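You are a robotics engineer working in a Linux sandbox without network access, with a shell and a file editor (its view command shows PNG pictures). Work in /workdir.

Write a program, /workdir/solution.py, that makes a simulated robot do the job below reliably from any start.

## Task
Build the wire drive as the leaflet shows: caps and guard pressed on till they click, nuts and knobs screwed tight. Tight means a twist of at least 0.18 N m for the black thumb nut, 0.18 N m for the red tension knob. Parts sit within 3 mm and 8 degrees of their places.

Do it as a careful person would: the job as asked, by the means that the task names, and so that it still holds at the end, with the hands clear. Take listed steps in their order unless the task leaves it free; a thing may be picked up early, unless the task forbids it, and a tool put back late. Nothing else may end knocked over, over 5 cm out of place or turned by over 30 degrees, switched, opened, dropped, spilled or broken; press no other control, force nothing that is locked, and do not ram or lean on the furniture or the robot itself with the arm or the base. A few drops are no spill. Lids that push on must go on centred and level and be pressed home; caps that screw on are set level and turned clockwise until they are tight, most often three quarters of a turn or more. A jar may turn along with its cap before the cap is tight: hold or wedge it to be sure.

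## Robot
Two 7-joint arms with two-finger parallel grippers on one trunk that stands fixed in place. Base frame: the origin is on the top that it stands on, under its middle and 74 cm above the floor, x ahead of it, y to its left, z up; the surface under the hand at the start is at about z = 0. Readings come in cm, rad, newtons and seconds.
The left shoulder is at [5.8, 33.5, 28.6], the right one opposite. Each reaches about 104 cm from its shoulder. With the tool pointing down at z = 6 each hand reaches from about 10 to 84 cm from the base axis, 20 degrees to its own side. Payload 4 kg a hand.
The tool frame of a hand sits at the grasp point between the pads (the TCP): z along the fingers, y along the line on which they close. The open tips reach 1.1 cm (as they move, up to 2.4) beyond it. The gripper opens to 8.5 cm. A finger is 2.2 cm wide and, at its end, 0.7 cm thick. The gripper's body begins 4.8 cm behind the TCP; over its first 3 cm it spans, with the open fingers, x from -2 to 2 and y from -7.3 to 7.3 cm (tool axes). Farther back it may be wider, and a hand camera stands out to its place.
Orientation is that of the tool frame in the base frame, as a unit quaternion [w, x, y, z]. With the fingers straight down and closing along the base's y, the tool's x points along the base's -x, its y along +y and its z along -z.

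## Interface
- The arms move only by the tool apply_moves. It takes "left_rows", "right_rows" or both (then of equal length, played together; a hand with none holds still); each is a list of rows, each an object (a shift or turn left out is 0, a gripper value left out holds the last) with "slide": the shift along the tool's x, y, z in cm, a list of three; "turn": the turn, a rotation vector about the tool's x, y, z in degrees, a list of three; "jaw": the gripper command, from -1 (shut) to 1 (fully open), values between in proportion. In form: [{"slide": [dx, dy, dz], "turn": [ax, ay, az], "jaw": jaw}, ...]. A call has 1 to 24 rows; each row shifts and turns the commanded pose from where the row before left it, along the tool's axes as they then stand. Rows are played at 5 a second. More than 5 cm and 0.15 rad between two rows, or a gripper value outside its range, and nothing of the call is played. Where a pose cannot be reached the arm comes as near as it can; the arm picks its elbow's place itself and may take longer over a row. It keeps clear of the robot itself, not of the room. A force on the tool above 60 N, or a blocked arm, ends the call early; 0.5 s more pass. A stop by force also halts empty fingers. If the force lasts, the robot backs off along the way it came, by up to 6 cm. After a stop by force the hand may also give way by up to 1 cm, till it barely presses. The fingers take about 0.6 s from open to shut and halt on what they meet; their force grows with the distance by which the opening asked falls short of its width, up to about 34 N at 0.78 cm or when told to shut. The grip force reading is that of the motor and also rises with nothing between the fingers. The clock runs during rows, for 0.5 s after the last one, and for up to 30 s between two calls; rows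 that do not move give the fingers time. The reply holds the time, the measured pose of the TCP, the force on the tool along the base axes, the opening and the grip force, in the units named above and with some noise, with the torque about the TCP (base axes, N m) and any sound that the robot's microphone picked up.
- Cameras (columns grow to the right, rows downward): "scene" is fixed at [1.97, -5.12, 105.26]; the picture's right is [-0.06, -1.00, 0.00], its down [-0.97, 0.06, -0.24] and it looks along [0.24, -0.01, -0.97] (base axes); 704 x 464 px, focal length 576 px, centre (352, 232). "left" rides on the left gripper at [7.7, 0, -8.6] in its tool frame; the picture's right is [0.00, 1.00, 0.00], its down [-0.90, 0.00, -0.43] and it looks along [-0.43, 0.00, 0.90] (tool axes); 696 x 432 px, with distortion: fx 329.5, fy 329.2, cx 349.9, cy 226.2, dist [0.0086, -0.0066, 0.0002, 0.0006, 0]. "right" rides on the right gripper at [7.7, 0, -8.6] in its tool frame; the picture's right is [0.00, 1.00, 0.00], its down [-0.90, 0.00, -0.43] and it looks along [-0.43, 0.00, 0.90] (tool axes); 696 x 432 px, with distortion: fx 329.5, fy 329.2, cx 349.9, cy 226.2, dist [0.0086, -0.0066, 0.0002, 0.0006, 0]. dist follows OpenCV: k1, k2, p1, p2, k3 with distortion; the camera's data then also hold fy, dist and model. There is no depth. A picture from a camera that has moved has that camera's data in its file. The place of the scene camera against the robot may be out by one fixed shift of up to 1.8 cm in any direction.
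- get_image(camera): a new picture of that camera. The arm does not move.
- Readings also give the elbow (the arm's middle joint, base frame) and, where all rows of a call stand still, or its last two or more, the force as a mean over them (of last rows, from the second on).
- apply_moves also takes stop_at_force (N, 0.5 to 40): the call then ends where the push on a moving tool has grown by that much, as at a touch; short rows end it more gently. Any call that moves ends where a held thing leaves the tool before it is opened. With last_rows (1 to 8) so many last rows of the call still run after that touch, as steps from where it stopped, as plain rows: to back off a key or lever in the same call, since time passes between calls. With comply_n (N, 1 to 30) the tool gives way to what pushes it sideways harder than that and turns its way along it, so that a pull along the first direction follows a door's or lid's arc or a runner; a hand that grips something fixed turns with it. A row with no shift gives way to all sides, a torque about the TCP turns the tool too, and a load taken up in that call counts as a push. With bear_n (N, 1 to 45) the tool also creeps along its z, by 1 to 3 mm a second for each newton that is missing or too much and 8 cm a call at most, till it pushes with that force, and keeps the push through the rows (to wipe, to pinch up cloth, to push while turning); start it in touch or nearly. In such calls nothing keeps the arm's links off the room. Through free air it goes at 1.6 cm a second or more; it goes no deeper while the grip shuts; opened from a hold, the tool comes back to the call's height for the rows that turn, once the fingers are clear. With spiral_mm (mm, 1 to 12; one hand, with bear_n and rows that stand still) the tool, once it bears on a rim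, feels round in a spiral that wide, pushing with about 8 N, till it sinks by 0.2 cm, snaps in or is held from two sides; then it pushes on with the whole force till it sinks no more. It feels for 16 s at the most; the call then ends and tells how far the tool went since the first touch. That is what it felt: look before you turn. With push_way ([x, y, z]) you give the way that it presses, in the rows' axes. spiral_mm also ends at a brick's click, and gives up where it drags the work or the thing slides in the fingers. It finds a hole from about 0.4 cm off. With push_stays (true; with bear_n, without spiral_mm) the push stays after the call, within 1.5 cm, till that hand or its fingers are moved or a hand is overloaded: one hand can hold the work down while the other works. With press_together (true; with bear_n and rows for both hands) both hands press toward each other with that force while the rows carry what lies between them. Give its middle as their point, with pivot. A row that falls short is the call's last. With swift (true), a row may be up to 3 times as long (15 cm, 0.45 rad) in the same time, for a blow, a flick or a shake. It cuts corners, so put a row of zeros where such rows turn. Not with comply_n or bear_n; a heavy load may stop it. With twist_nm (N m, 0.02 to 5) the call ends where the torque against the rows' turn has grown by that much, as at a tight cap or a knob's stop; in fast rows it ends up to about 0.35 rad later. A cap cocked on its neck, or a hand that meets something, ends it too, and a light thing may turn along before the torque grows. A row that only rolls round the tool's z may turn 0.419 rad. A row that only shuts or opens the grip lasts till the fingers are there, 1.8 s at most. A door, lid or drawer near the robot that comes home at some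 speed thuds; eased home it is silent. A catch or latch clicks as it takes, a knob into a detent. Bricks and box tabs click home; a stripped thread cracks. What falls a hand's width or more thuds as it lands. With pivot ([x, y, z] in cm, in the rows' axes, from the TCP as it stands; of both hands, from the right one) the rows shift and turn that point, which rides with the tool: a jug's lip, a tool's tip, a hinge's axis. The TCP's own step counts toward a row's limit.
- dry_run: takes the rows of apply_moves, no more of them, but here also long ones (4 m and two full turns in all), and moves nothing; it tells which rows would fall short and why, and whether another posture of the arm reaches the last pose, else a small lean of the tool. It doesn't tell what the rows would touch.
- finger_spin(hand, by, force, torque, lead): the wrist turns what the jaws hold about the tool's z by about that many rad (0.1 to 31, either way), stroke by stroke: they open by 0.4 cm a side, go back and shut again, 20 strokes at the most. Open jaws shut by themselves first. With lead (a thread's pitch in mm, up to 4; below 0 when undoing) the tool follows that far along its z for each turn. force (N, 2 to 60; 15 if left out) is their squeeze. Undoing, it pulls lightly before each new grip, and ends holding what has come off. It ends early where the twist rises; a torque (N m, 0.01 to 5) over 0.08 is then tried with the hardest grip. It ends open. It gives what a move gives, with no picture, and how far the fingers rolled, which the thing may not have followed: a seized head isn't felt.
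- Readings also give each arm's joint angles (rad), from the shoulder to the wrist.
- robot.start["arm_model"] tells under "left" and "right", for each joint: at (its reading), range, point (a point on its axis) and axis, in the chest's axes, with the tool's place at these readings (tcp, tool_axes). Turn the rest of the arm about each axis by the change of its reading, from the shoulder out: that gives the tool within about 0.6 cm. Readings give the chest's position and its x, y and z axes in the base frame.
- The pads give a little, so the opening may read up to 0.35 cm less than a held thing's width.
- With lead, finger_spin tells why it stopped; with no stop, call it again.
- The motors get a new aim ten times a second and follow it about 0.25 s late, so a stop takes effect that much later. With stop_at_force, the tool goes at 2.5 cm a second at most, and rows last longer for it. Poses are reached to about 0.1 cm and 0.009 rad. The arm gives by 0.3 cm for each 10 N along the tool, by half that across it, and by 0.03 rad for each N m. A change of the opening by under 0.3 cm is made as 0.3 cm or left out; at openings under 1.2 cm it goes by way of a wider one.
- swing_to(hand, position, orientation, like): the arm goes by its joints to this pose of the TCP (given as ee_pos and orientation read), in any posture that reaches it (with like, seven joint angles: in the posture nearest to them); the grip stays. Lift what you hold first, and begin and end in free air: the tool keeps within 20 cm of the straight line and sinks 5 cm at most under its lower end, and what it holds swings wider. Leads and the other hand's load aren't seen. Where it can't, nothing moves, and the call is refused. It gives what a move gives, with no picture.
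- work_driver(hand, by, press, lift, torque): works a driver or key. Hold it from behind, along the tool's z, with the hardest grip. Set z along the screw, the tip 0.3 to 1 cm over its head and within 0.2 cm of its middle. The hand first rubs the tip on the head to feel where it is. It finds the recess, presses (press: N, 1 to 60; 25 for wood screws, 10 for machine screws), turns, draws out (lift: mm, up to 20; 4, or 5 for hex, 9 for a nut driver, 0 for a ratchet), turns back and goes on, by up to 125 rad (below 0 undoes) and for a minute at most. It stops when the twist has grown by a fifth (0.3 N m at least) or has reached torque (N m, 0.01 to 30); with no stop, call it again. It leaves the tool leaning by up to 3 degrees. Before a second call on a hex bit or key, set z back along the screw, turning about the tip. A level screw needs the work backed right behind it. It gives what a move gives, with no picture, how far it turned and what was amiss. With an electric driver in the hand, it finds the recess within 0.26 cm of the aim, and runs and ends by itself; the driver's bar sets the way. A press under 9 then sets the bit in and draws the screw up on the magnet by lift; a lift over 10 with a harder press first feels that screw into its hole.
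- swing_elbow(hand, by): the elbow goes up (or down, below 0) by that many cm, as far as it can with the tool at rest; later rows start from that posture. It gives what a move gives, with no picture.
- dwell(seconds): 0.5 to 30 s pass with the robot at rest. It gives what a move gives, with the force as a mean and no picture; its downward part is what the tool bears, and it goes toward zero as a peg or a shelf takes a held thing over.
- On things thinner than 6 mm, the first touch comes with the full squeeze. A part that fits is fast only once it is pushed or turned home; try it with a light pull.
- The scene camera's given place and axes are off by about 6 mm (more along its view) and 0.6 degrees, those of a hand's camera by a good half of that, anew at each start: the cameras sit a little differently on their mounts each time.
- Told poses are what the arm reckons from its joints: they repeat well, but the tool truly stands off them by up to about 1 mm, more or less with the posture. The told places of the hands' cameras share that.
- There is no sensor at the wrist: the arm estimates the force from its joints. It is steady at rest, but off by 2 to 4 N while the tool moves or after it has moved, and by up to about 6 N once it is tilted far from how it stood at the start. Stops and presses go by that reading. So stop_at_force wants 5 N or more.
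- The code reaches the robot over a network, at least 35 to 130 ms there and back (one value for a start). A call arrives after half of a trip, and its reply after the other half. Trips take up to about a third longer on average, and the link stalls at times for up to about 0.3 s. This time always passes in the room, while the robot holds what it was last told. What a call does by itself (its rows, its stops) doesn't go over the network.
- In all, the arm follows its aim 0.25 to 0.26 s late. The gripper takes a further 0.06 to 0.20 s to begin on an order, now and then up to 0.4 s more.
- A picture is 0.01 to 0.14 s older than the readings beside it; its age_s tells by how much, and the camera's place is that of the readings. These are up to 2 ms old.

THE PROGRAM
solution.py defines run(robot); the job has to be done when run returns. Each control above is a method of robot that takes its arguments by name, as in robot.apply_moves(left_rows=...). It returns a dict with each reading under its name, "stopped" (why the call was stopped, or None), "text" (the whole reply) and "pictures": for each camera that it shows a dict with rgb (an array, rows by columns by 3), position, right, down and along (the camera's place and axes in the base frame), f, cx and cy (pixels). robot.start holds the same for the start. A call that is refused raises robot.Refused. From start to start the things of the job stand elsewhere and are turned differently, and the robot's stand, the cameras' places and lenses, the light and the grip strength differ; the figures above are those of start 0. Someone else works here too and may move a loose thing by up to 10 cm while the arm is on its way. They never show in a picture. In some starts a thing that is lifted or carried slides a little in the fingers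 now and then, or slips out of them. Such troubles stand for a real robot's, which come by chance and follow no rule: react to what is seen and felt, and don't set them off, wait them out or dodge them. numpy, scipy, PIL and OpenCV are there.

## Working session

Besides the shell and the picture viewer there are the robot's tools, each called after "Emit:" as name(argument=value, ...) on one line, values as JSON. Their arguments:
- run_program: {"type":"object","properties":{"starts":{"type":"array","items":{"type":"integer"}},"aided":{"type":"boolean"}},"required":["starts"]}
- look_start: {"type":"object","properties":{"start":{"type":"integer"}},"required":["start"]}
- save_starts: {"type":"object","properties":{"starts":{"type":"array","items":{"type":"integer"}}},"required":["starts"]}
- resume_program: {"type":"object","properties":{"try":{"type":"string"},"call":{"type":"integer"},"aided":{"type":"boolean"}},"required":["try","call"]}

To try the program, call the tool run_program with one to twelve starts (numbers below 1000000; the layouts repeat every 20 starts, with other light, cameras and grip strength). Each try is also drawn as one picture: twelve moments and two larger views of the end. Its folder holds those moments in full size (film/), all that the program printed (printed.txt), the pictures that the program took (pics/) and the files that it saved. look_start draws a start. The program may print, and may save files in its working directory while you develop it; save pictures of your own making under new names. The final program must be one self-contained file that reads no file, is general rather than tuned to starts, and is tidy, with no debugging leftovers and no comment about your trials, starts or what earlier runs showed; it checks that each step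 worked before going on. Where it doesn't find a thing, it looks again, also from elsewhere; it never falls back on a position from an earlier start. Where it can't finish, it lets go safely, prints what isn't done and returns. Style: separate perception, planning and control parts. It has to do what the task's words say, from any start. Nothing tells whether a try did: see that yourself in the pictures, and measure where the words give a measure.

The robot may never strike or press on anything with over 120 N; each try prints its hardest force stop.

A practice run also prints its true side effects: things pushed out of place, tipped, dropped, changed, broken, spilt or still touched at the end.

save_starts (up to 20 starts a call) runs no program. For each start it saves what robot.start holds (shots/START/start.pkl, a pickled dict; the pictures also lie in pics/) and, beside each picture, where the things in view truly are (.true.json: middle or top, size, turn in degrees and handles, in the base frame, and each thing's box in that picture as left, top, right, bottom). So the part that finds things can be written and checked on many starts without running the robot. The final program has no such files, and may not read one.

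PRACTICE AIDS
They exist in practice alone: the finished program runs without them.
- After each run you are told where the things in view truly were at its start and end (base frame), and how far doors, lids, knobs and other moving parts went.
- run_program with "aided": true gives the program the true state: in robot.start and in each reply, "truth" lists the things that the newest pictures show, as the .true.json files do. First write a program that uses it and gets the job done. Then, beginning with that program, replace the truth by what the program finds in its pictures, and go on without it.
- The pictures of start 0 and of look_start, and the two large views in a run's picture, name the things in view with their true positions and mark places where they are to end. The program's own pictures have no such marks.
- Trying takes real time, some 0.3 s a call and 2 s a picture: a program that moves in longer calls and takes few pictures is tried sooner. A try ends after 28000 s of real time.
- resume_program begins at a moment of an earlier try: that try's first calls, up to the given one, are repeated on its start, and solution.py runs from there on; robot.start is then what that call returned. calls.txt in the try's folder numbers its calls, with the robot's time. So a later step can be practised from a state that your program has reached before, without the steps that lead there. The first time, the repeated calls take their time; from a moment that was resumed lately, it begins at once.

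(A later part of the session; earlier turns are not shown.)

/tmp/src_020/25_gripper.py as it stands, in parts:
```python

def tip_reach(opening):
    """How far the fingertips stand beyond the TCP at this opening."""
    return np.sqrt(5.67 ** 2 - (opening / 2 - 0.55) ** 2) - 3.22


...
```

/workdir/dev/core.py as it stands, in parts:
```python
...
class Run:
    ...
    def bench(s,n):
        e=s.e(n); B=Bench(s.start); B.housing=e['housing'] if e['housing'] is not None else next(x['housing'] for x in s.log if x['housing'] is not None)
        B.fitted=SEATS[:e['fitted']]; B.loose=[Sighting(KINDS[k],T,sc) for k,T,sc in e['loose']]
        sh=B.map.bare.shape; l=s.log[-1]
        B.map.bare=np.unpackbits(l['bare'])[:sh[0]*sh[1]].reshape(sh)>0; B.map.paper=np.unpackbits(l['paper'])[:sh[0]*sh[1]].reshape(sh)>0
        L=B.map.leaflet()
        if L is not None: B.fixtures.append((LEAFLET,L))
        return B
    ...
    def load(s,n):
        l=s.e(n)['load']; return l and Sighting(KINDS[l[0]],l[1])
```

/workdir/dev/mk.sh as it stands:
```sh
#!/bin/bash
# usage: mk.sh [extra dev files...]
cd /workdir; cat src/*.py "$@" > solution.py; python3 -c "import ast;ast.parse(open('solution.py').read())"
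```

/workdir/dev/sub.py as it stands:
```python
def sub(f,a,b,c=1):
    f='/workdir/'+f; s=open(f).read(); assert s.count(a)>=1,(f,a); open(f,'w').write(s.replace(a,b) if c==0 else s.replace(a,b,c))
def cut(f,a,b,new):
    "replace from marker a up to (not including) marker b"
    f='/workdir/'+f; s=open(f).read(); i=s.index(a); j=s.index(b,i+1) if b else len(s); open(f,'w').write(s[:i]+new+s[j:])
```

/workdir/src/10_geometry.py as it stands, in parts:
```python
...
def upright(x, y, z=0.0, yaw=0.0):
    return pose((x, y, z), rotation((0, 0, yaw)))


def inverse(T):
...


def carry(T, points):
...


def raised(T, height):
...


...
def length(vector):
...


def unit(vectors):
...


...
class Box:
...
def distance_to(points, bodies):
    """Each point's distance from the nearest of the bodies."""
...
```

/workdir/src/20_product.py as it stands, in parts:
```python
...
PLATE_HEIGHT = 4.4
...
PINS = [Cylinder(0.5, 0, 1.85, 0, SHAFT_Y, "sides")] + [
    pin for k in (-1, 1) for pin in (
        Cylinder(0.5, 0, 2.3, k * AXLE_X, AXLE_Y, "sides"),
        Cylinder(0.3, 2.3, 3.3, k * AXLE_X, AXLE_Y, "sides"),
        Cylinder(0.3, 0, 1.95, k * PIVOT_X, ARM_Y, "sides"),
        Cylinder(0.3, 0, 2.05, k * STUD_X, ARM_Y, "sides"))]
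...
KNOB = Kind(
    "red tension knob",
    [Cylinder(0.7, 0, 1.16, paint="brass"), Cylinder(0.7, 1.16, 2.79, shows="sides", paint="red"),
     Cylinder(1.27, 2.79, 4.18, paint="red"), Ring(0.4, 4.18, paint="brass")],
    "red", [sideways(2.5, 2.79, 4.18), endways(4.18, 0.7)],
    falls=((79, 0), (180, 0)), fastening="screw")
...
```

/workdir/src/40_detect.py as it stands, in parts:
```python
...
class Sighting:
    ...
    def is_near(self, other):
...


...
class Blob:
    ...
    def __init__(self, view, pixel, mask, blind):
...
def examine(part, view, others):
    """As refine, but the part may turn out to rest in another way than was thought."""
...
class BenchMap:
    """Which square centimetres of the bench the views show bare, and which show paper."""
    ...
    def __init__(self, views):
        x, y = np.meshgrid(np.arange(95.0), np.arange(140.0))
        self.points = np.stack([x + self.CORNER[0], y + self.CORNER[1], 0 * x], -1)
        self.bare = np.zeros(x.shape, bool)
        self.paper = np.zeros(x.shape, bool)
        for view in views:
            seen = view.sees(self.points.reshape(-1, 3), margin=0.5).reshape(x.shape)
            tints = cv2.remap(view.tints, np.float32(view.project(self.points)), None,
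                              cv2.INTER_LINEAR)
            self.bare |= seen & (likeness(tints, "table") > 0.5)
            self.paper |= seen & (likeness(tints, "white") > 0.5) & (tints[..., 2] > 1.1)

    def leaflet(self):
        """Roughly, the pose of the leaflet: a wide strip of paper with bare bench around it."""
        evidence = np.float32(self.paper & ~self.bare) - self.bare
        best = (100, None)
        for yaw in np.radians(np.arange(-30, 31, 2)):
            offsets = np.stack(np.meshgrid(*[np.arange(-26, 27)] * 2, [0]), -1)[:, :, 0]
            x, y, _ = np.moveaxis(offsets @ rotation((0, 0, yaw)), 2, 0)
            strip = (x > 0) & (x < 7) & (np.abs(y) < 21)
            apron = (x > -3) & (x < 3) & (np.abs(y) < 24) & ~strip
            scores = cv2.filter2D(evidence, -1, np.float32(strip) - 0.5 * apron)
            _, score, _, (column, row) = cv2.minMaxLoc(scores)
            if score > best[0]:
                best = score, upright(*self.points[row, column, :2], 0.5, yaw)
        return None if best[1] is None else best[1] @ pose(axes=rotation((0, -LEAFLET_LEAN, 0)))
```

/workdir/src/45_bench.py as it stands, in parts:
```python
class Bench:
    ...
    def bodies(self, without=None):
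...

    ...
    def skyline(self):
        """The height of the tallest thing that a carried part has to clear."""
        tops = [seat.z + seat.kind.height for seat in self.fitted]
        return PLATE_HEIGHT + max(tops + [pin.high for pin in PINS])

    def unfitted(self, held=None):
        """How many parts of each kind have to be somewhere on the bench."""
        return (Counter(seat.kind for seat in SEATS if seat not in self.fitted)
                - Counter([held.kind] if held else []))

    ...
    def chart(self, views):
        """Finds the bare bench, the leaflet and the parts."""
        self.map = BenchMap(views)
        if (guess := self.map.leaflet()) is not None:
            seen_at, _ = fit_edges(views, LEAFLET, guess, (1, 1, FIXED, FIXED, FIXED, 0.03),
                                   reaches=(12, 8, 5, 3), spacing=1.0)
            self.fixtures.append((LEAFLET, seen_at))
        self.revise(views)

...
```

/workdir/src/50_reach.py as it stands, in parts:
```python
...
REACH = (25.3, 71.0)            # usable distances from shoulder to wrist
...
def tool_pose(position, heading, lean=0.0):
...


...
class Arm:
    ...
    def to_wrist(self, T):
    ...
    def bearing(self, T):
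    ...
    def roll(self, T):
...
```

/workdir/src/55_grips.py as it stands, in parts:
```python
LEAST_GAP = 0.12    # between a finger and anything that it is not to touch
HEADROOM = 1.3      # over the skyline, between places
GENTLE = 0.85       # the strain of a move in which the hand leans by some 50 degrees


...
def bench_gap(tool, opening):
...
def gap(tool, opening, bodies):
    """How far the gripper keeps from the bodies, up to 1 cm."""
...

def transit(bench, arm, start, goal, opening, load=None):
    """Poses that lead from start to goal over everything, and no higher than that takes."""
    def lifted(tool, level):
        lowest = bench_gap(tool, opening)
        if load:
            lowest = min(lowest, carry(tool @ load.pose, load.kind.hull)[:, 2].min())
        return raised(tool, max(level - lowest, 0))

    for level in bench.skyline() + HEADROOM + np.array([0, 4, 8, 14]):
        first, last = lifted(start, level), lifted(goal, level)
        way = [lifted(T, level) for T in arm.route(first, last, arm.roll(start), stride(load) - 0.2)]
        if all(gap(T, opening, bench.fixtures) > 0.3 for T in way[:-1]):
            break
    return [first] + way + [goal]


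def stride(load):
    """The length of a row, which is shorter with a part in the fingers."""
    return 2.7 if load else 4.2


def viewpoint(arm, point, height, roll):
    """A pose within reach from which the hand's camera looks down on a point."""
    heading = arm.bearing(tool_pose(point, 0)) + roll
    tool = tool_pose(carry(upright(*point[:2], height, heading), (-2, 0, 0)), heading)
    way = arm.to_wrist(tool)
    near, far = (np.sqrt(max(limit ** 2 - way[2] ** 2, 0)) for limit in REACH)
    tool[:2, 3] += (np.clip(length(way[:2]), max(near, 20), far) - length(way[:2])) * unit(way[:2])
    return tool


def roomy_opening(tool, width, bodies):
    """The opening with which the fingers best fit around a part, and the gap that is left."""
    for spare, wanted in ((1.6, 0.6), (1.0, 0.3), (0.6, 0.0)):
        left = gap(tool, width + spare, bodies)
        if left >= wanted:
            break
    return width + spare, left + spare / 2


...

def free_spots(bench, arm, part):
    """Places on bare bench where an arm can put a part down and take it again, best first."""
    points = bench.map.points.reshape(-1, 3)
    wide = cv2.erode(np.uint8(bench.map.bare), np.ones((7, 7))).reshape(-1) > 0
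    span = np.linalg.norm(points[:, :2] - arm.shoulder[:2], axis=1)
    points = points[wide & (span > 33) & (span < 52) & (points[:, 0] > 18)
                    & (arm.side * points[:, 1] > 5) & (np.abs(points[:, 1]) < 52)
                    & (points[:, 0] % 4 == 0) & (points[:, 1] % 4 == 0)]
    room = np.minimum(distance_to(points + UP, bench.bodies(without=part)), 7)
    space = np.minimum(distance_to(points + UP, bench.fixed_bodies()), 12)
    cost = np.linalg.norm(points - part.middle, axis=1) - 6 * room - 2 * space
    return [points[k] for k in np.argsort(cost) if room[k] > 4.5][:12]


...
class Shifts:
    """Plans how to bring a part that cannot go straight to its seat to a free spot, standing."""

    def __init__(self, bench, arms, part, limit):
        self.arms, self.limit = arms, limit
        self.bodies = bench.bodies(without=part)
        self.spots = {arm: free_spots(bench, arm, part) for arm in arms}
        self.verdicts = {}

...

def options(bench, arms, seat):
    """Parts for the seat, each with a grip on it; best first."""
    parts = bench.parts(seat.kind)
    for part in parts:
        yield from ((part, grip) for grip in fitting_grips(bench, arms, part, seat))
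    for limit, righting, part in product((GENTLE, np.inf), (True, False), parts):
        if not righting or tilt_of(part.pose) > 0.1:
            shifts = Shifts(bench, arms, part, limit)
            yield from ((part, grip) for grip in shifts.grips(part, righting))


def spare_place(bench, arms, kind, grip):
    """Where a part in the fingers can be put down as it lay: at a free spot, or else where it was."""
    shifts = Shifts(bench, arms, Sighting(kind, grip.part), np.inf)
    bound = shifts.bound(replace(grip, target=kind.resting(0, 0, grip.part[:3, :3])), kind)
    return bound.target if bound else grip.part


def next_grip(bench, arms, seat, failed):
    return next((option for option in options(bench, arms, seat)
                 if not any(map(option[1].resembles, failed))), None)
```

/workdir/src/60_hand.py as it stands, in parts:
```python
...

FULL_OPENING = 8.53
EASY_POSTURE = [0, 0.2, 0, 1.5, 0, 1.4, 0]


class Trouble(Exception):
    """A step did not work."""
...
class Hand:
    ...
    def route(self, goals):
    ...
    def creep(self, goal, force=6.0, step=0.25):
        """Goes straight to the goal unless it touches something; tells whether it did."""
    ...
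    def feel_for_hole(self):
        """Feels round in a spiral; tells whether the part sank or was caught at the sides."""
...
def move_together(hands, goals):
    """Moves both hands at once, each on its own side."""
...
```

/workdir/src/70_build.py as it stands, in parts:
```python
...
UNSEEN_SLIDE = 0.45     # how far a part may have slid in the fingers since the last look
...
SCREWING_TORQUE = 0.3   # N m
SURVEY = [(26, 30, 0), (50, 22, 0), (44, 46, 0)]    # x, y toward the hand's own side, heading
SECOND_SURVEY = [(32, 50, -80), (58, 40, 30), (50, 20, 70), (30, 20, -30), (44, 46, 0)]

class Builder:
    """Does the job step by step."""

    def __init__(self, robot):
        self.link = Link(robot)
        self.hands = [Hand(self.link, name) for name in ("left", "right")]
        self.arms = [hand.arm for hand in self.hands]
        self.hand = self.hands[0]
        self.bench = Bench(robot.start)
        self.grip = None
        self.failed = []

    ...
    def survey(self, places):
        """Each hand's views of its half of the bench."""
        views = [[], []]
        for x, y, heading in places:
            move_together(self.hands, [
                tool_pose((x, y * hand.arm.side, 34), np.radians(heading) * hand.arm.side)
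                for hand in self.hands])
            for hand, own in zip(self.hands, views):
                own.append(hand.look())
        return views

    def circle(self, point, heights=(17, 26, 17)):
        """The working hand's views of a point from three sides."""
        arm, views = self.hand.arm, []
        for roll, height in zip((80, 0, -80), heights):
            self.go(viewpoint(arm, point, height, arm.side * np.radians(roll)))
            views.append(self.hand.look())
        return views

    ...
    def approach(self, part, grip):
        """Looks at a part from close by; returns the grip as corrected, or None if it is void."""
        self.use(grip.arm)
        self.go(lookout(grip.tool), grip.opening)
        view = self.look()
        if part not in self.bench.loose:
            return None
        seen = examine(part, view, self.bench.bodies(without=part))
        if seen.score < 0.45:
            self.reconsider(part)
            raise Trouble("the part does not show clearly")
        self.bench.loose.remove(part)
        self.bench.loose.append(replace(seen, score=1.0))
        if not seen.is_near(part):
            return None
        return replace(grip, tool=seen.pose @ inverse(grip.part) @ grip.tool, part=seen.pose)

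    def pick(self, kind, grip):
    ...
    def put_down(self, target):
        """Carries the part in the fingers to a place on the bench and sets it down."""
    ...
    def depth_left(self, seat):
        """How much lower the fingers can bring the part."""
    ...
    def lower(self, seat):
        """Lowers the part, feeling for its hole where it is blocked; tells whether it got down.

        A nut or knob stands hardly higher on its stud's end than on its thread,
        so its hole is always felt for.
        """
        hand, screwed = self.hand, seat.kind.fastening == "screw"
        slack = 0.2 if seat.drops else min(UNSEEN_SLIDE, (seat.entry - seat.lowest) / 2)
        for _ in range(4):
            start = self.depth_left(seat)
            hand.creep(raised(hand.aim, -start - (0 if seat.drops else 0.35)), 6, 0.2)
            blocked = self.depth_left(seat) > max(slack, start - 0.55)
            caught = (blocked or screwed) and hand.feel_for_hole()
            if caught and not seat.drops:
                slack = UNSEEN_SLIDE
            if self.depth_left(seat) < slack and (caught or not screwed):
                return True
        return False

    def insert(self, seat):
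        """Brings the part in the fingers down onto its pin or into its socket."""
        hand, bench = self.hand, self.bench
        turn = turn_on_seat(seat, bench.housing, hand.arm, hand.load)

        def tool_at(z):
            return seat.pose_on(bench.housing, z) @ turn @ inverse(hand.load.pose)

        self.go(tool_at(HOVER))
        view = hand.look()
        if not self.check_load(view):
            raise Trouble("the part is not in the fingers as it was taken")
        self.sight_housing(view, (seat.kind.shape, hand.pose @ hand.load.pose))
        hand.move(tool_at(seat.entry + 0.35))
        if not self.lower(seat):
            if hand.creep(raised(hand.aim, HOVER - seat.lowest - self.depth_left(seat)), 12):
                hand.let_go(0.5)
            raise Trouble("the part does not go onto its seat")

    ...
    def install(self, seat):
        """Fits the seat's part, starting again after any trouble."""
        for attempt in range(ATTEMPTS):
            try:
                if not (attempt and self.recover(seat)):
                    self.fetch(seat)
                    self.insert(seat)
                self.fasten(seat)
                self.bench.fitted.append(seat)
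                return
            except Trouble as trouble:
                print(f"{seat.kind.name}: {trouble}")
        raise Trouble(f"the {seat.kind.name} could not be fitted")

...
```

```bash
cd /workdir; export OMP_NUM_THREADS=1; python3 - <<'E'
exec(open('/workdir/dev/sub.py').read())
f='src/55_grips.py'
cut(f,'def transit(','def stride(','''def transit(bench, arm, start, goal, opening, load=None):
    """Poses that lead from start to goal over everything, and no higher than that takes."""
    def cargo(tool):
        return carry(tool @ load.pose, load.kind.hull) if load else tool[None, :3, 3]

    def lifted(tool, level):
        return raised(tool, max(level - min(bench_gap(tool, opening), cargo(tool)[:, 2].min()), 0))

    def crosses(tool):
        return min(gap(tool, opening, block), distance_to(cargo(tool), block).min()) < 1

    over = bench.skyline() + HEADROOM
    block = [([Box(9.8, 5.9, -PLATE_HEIGHT, bench.skyline() - PLATE_HEIGHT)], bench.housing)]
    for level in [LOW_LEVEL] * bool(load) + [over, over + 4, over + 8, over + 14]:
        first, last = lifted(start, level), lifted(goal, level)
        way = [first] + arm.route(first, last, arm.roll(start), stride(load) - 0.2)
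        way = [lifted(T, level) for T in way]
        near = [level < over and crosses(T) for T in way]
        way = [lifted(T, over) if any(near[max(k - 1, 0):k + 2]) else T for k, T in enumerate(way)]
        if all(gap(T, opening, bench.fixtures) > 0.3 for T in way[1:-1]):
            break
    return way + [goal]


''')
sub(f,'''    block = [([Box(9.8, 5.9, -PLATE_HEIGHT, bench.skyline() - PLATE_HEIGHT)], bench.housing)]''','''    block = [([Box(9.8, 5.9, -PLATE_HEIGHT, bench.skyline() - PLATE_HEIGHT)], bench.housing)]''')
sub(f,'''HEADROOM = 1.3      # over the skyline, between places
''','''HEADROOM = 1.3      # over the skyline, between places
LOW_LEVEL = KNOB.height + HEADROOM      # clear of any loose part
''')
cut(f,'def viewpoint(','def roomy_opening','''def viewpoint(bench, arm, point, height, roll):
    """A pose in the open and within reach from which the hand's camera looks down on a point."""
    heading = arm.bearing(tool_pose(point, 0)) + roll
    tool = tool_pose(carry(upright(*point[:2], height, heading), (-2, 0, 0)), heading)
    way = arm.to_wrist(tool)
    near, far = (np.sqrt(max(limit ** 2 - way[2] ** 2, 0)) for limit in REACH)
    tool[:2, 3] += (np.clip(length(way[:2]), max(near, 20), far) - length(way[:2])) * unit(way[:2])
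    for _ in range(12):
        if gap(tool, FULL_OPENING, bench.fixtures) < 0.8:
            tool[:2, 3] += 2 * unit((35, 25 * arm.side) - tool[:2, 3])
    return tool


''')
sub(f,'def free_spots(bench, arm, part):\n    """Places on bare bench where an arm can put a part down and take it again, best first."""','def free_spots(bench, arm, part, tried):\n    """Places on bare bench, away from the grips tried, where an arm can put a part; best first."""')
sub(f,'''    return [points[k] for k in np.argsort(cost) if room[k] > 4.5][:12]''','''    return [points[k] for k in np.argsort(cost)
            if room[k] > 4.5 and all(length(points[k] - grip.part[:3, 3]) > 6 for grip in tried)][:12]''')
sub(f,'def __init__(self, bench, arms, part, limit):','def __init__(self, bench, arms, part, limit=np.inf, tried=()):')
sub(f,'free_spots(bench, arm, part) for arm','free_spots(bench, arm, part, tried) for arm')
sub(f,'def options(bench, arms, seat):','def options(bench, arms, seat, tried):')
sub(f,'Shifts(bench, arms, part, limit)\n','Shifts(bench, arms, part, limit, tried)\n')
sub(f,'Sighting(kind, grip.part), np.inf)','Sighting(kind, grip.part))')
cut(f,'def next_grip(',None,'''def next_grip(bench, arms, seat, tried):
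    return next((option for option in options(bench, arms, seat, tried)
                 if not any(map(option[1].resembles, tried))), None)
''')
sub('src/60_hand.py','FULL_OPENING = 8.53\n','')
sub('src/25_gripper.py','\ndef tip_reach','\nFULL_OPENING = 8.53\n\n\ndef tip_reach')

f='src/40_detect.py'
sub(f,'''    def leaflet(self):''','''    def wall(self):
        """The wall as a body, taken to begin where the bench is no longer seen."""
        beyond = (self.bare.sum(0) < 10) & (self.points[0, :, 0] > 40)
        return [Box(10, 100, -10, 100)], upright(self.points[0, beyond.argmax(), 0] + 11, 0)

    def leaflet(self):''')
sub(f,'np.arange(95.0)','np.arange(110.0)')
f='src/45_bench.py'
sub(f,'''        self.map = BenchMap(views)
''','''        self.map = BenchMap(views)
        self.fixtures.append(self.map.wall())
''')
sub(f,'Finds the bare bench, the leaflet','Finds the bare bench, the wall, the leaflet')
cut(f,'        tops = [seat.z','    def unfitted','''        tops = [PLATE_HEIGHT + seat.z + seat.kind.height for seat in self.fitted]
        tops += [carry(part.pose, part.kind.hull)[:, 2].max() for part in self.loose]
        return max(tops + [PLATE_HEIGHT + pin.high for pin in PINS])

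''')
f='src/70_build.py'
cut(f,'SURVEY = [(26','\n\nclass Builder','''# x, y toward the hand's own side, and heading and lean in degrees
SURVEY = [(26, 30, 0, 0), (50, 22, 0, 0), (44, 42, 0, 30), (44, 46, 0, 0)]
SECOND_SURVEY = [(32, 50, -80, 0), (52, 40, 30, 20), (50, 20, 70, 0), (30, 20, -30, 0),
                 (26, 52, 0, -15), (44, 46, 0, 0)]
''')
sub(f,'''        for x, y, heading in places:
            move_together(self.hands, [
                tool_pose((x, y * hand.arm.side, 34), np.radians(heading) * hand.arm.side)
                for hand in self.hands])''','''        for x, y, heading, lean in places:
            move_together(self.hands, [
                tool_pose((x, y * arm.side, 34), np.radians(heading) * arm.side, np.radians(lean))
                for arm in self.arms])''')
sub(f,'viewpoint(arm, point, height,','viewpoint(self.bench, arm, point, height,')
sub(f,'self.failed','self.tried',0)
sub(f,'''        if not seen.is_near(part):
            return None
        return replace(grip, tool=seen.pose @ inverse(grip.part) @ grip.tool, part=seen.pose)
''','''        tool = seen.pose @ inverse(grip.part) @ grip.tool
        if not seen.is_near(part) or gap(tool, grip.opening, others) < 0.5 * grip.gap:
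            return None
        return replace(grip, tool=tool, part=seen.pose)
''')
sub(f,'''        seen = examine(part, view, self.bench.bodies(without=part))
''','''        others = self.bench.bodies(without=part)
        seen = examine(part, view, others)
''')
sub(f,'''gap(tool, grip.opening, others) < 0.5 * grip.gap:''','''gap(tool, grip.opening, others) < min(
                gap(grip.tool, grip.opening, others) - 0.1, 2 * LEAST_GAP):''')
sub(f,'''            self.tried.pop()
            if self.grip and self.grip.target is None:
                return
            if self.grip:
                self.put_down(self.grip.target)
''','''            if self.grip and self.grip.target is not None:
                self.put_down(self.grip.target)
                continue
            self.tried.pop()
            if self.grip:
                return
''')
sub(f,'''        """Fits the seat's part, starting again after any trouble."""
''','''        """Fits the seat's part, starting again after any trouble."""
        self.tried = []
''')
cut(f,'        slack = 0.2 if seat.drops','    def insert(','''        slack = 0.2 if seat.drops else min(UNSEEN_SLIDE, (seat.entry - seat.lowest) / 2)
        aim = hand.aim
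        for _ in range(4):
            start = self.depth_left(seat)
            hand.creep(raised(hand.aim, -start - (0 if seat.drops else 0.35)), 6, 0.2)
            blocked = self.depth_left(seat) > max(slack, start - 0.55)
            caught = (blocked or screwed) and hand.feel_for_hole()
            if length((hand.pose - aim)[:2, 3]) > 0.6:
                return False
            if caught and not seat.drops:
                slack = UNSEEN_SLIDE
            if self.depth_left(seat) < slack and (caught or not screwed):
                return True
            if not caught and seat.lowest + self.depth_left(seat) > seat.entry - 0.2:
                hand.creep(raised(aim, hand.aim[2, 3] + 0.3 - aim[2, 3]), 12)
        return False

''')
E
sed -n '/def fetch/,/could not be taken/p' src/70_build.py; grep -n "Bench(" dev/core.py; . dev/f.sh; f 024_start39 0 30 | tail -22
```

```text
    def fetch(self, seat):
        """Takes a part for the seat, after standing it up or moving it into the open if need be."""
        searched = False
        for _ in range(10):
            if seat.kind in self.bench.missing() and not (searched and self.bench.parts(seat.kind)):
                searched = True
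                self.search(seat.kind)
            option = next_grip(self.bench, self.arms, seat, self.tried)
            if not option:
                self.tried = []
                self.reconsider(min(self.bench.parts(seat.kind), key=lambda part: part.score))
                raise Trouble("there is no way to take the part")
            part, grip = option
            self.tried.append(grip)
            self.grip = self.approach(part, grip)
            if self.grip:
                self.pick(seat.kind, self.grip)
            if self.grip and self.grip.target is not None:
                self.put_down(self.grip.target)
                continue
            self.tried.pop()
            if self.grip:
                return
        raise Trouble("the part could not be taken")
63:        e=s.e(n); B=Bench(s.start); B.housing=e['housing'] if e['housing'] is not None else next(x['housing'] for x in s.log if x['housing'] is not None)
- insert
 #29 63s l 24  [33.14 12.36 14.44] h-86 w0.00 F [0.9, -0.7, 0.9] row 24: the held thing left the tool
!! blue wire guide: the part slipped out of the fingers
- recover
 #30 64s l 2  [33.14 12.3  20.96] h-86 w0.00 F [1.0, -0.4, -1.4] 
 #31 69s l 20  [31.62 10.98 22.03] h43 w0.00 F [1.2, 0.5, 0.2] 
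 #32 picture left
 #33 72s l 13  [31.6  13.55 26.  ] h-38 w0.00 F [1.6, -1.0, 0.4] 
 #34 picture left
 #35 76s l 13  [34.08 14.19 22.02] h-117 w0.00 F [0.3, -2.6, 0.0] 
 #36 picture left
  revise gone: [] new: ['blue wire guide*90 [36.32 15.38  0.8 ] 0.47'] missing []
  grip ('blue wire guide*90 [36.32 15.38  0.8 ] 0.47', 'left', 'shift', 'open 2.6', 'lean -40')
 #37 82s l 21  [42.97 17.47 11.02] h17 w2.60 F [2.4, -1.0, 0.4] 
 #38 picture left
  seen blue wire guide*90 [36.32 15.38  0.8 ] 0.00 [0. 0. 0.] T [ 0.08  0.12 -0.  ] tilt 90
 #39 84s l 9  [34.94 13.83 17.03] h50 w2.60 F [1.0, 0.1, 0.8] 
 #40 picture left
 #41 88s l 13  [34.59 16.38 26.06] h-30 w2.60 F [-0.2, -0.5, 0.3] 
 #42 picture left
 #43 91s l 13  [36.97 17.18 17.02] h-110 w2.60 F [1.5, -1.1, 2.4] 
 #44 picture left
```

```bash
cd /workdir; ls; wc -l src/*.py; dev/mk.sh dev/t_log.py; python3 dev/lint.py | tail -50
```

```text
dev
pics
runs
shots
solution.py
src
start0
view
   16 src/00_head.py
  255 src/10_geometry.py
  222 src/20_product.py
   34 src/25_gripper.py
  141 src/30_edges.py
  145 src/35_fit.py
  279 src/40_detect.py
   61 src/45_bench.py
   89 src/50_reach.py
  318 src/55_grips.py
  195 src/60_hand.py
  393 src/70_build.py
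 2148 total
undefined set()
unused ['run']
self attrs unknown set()
long lines 36
```

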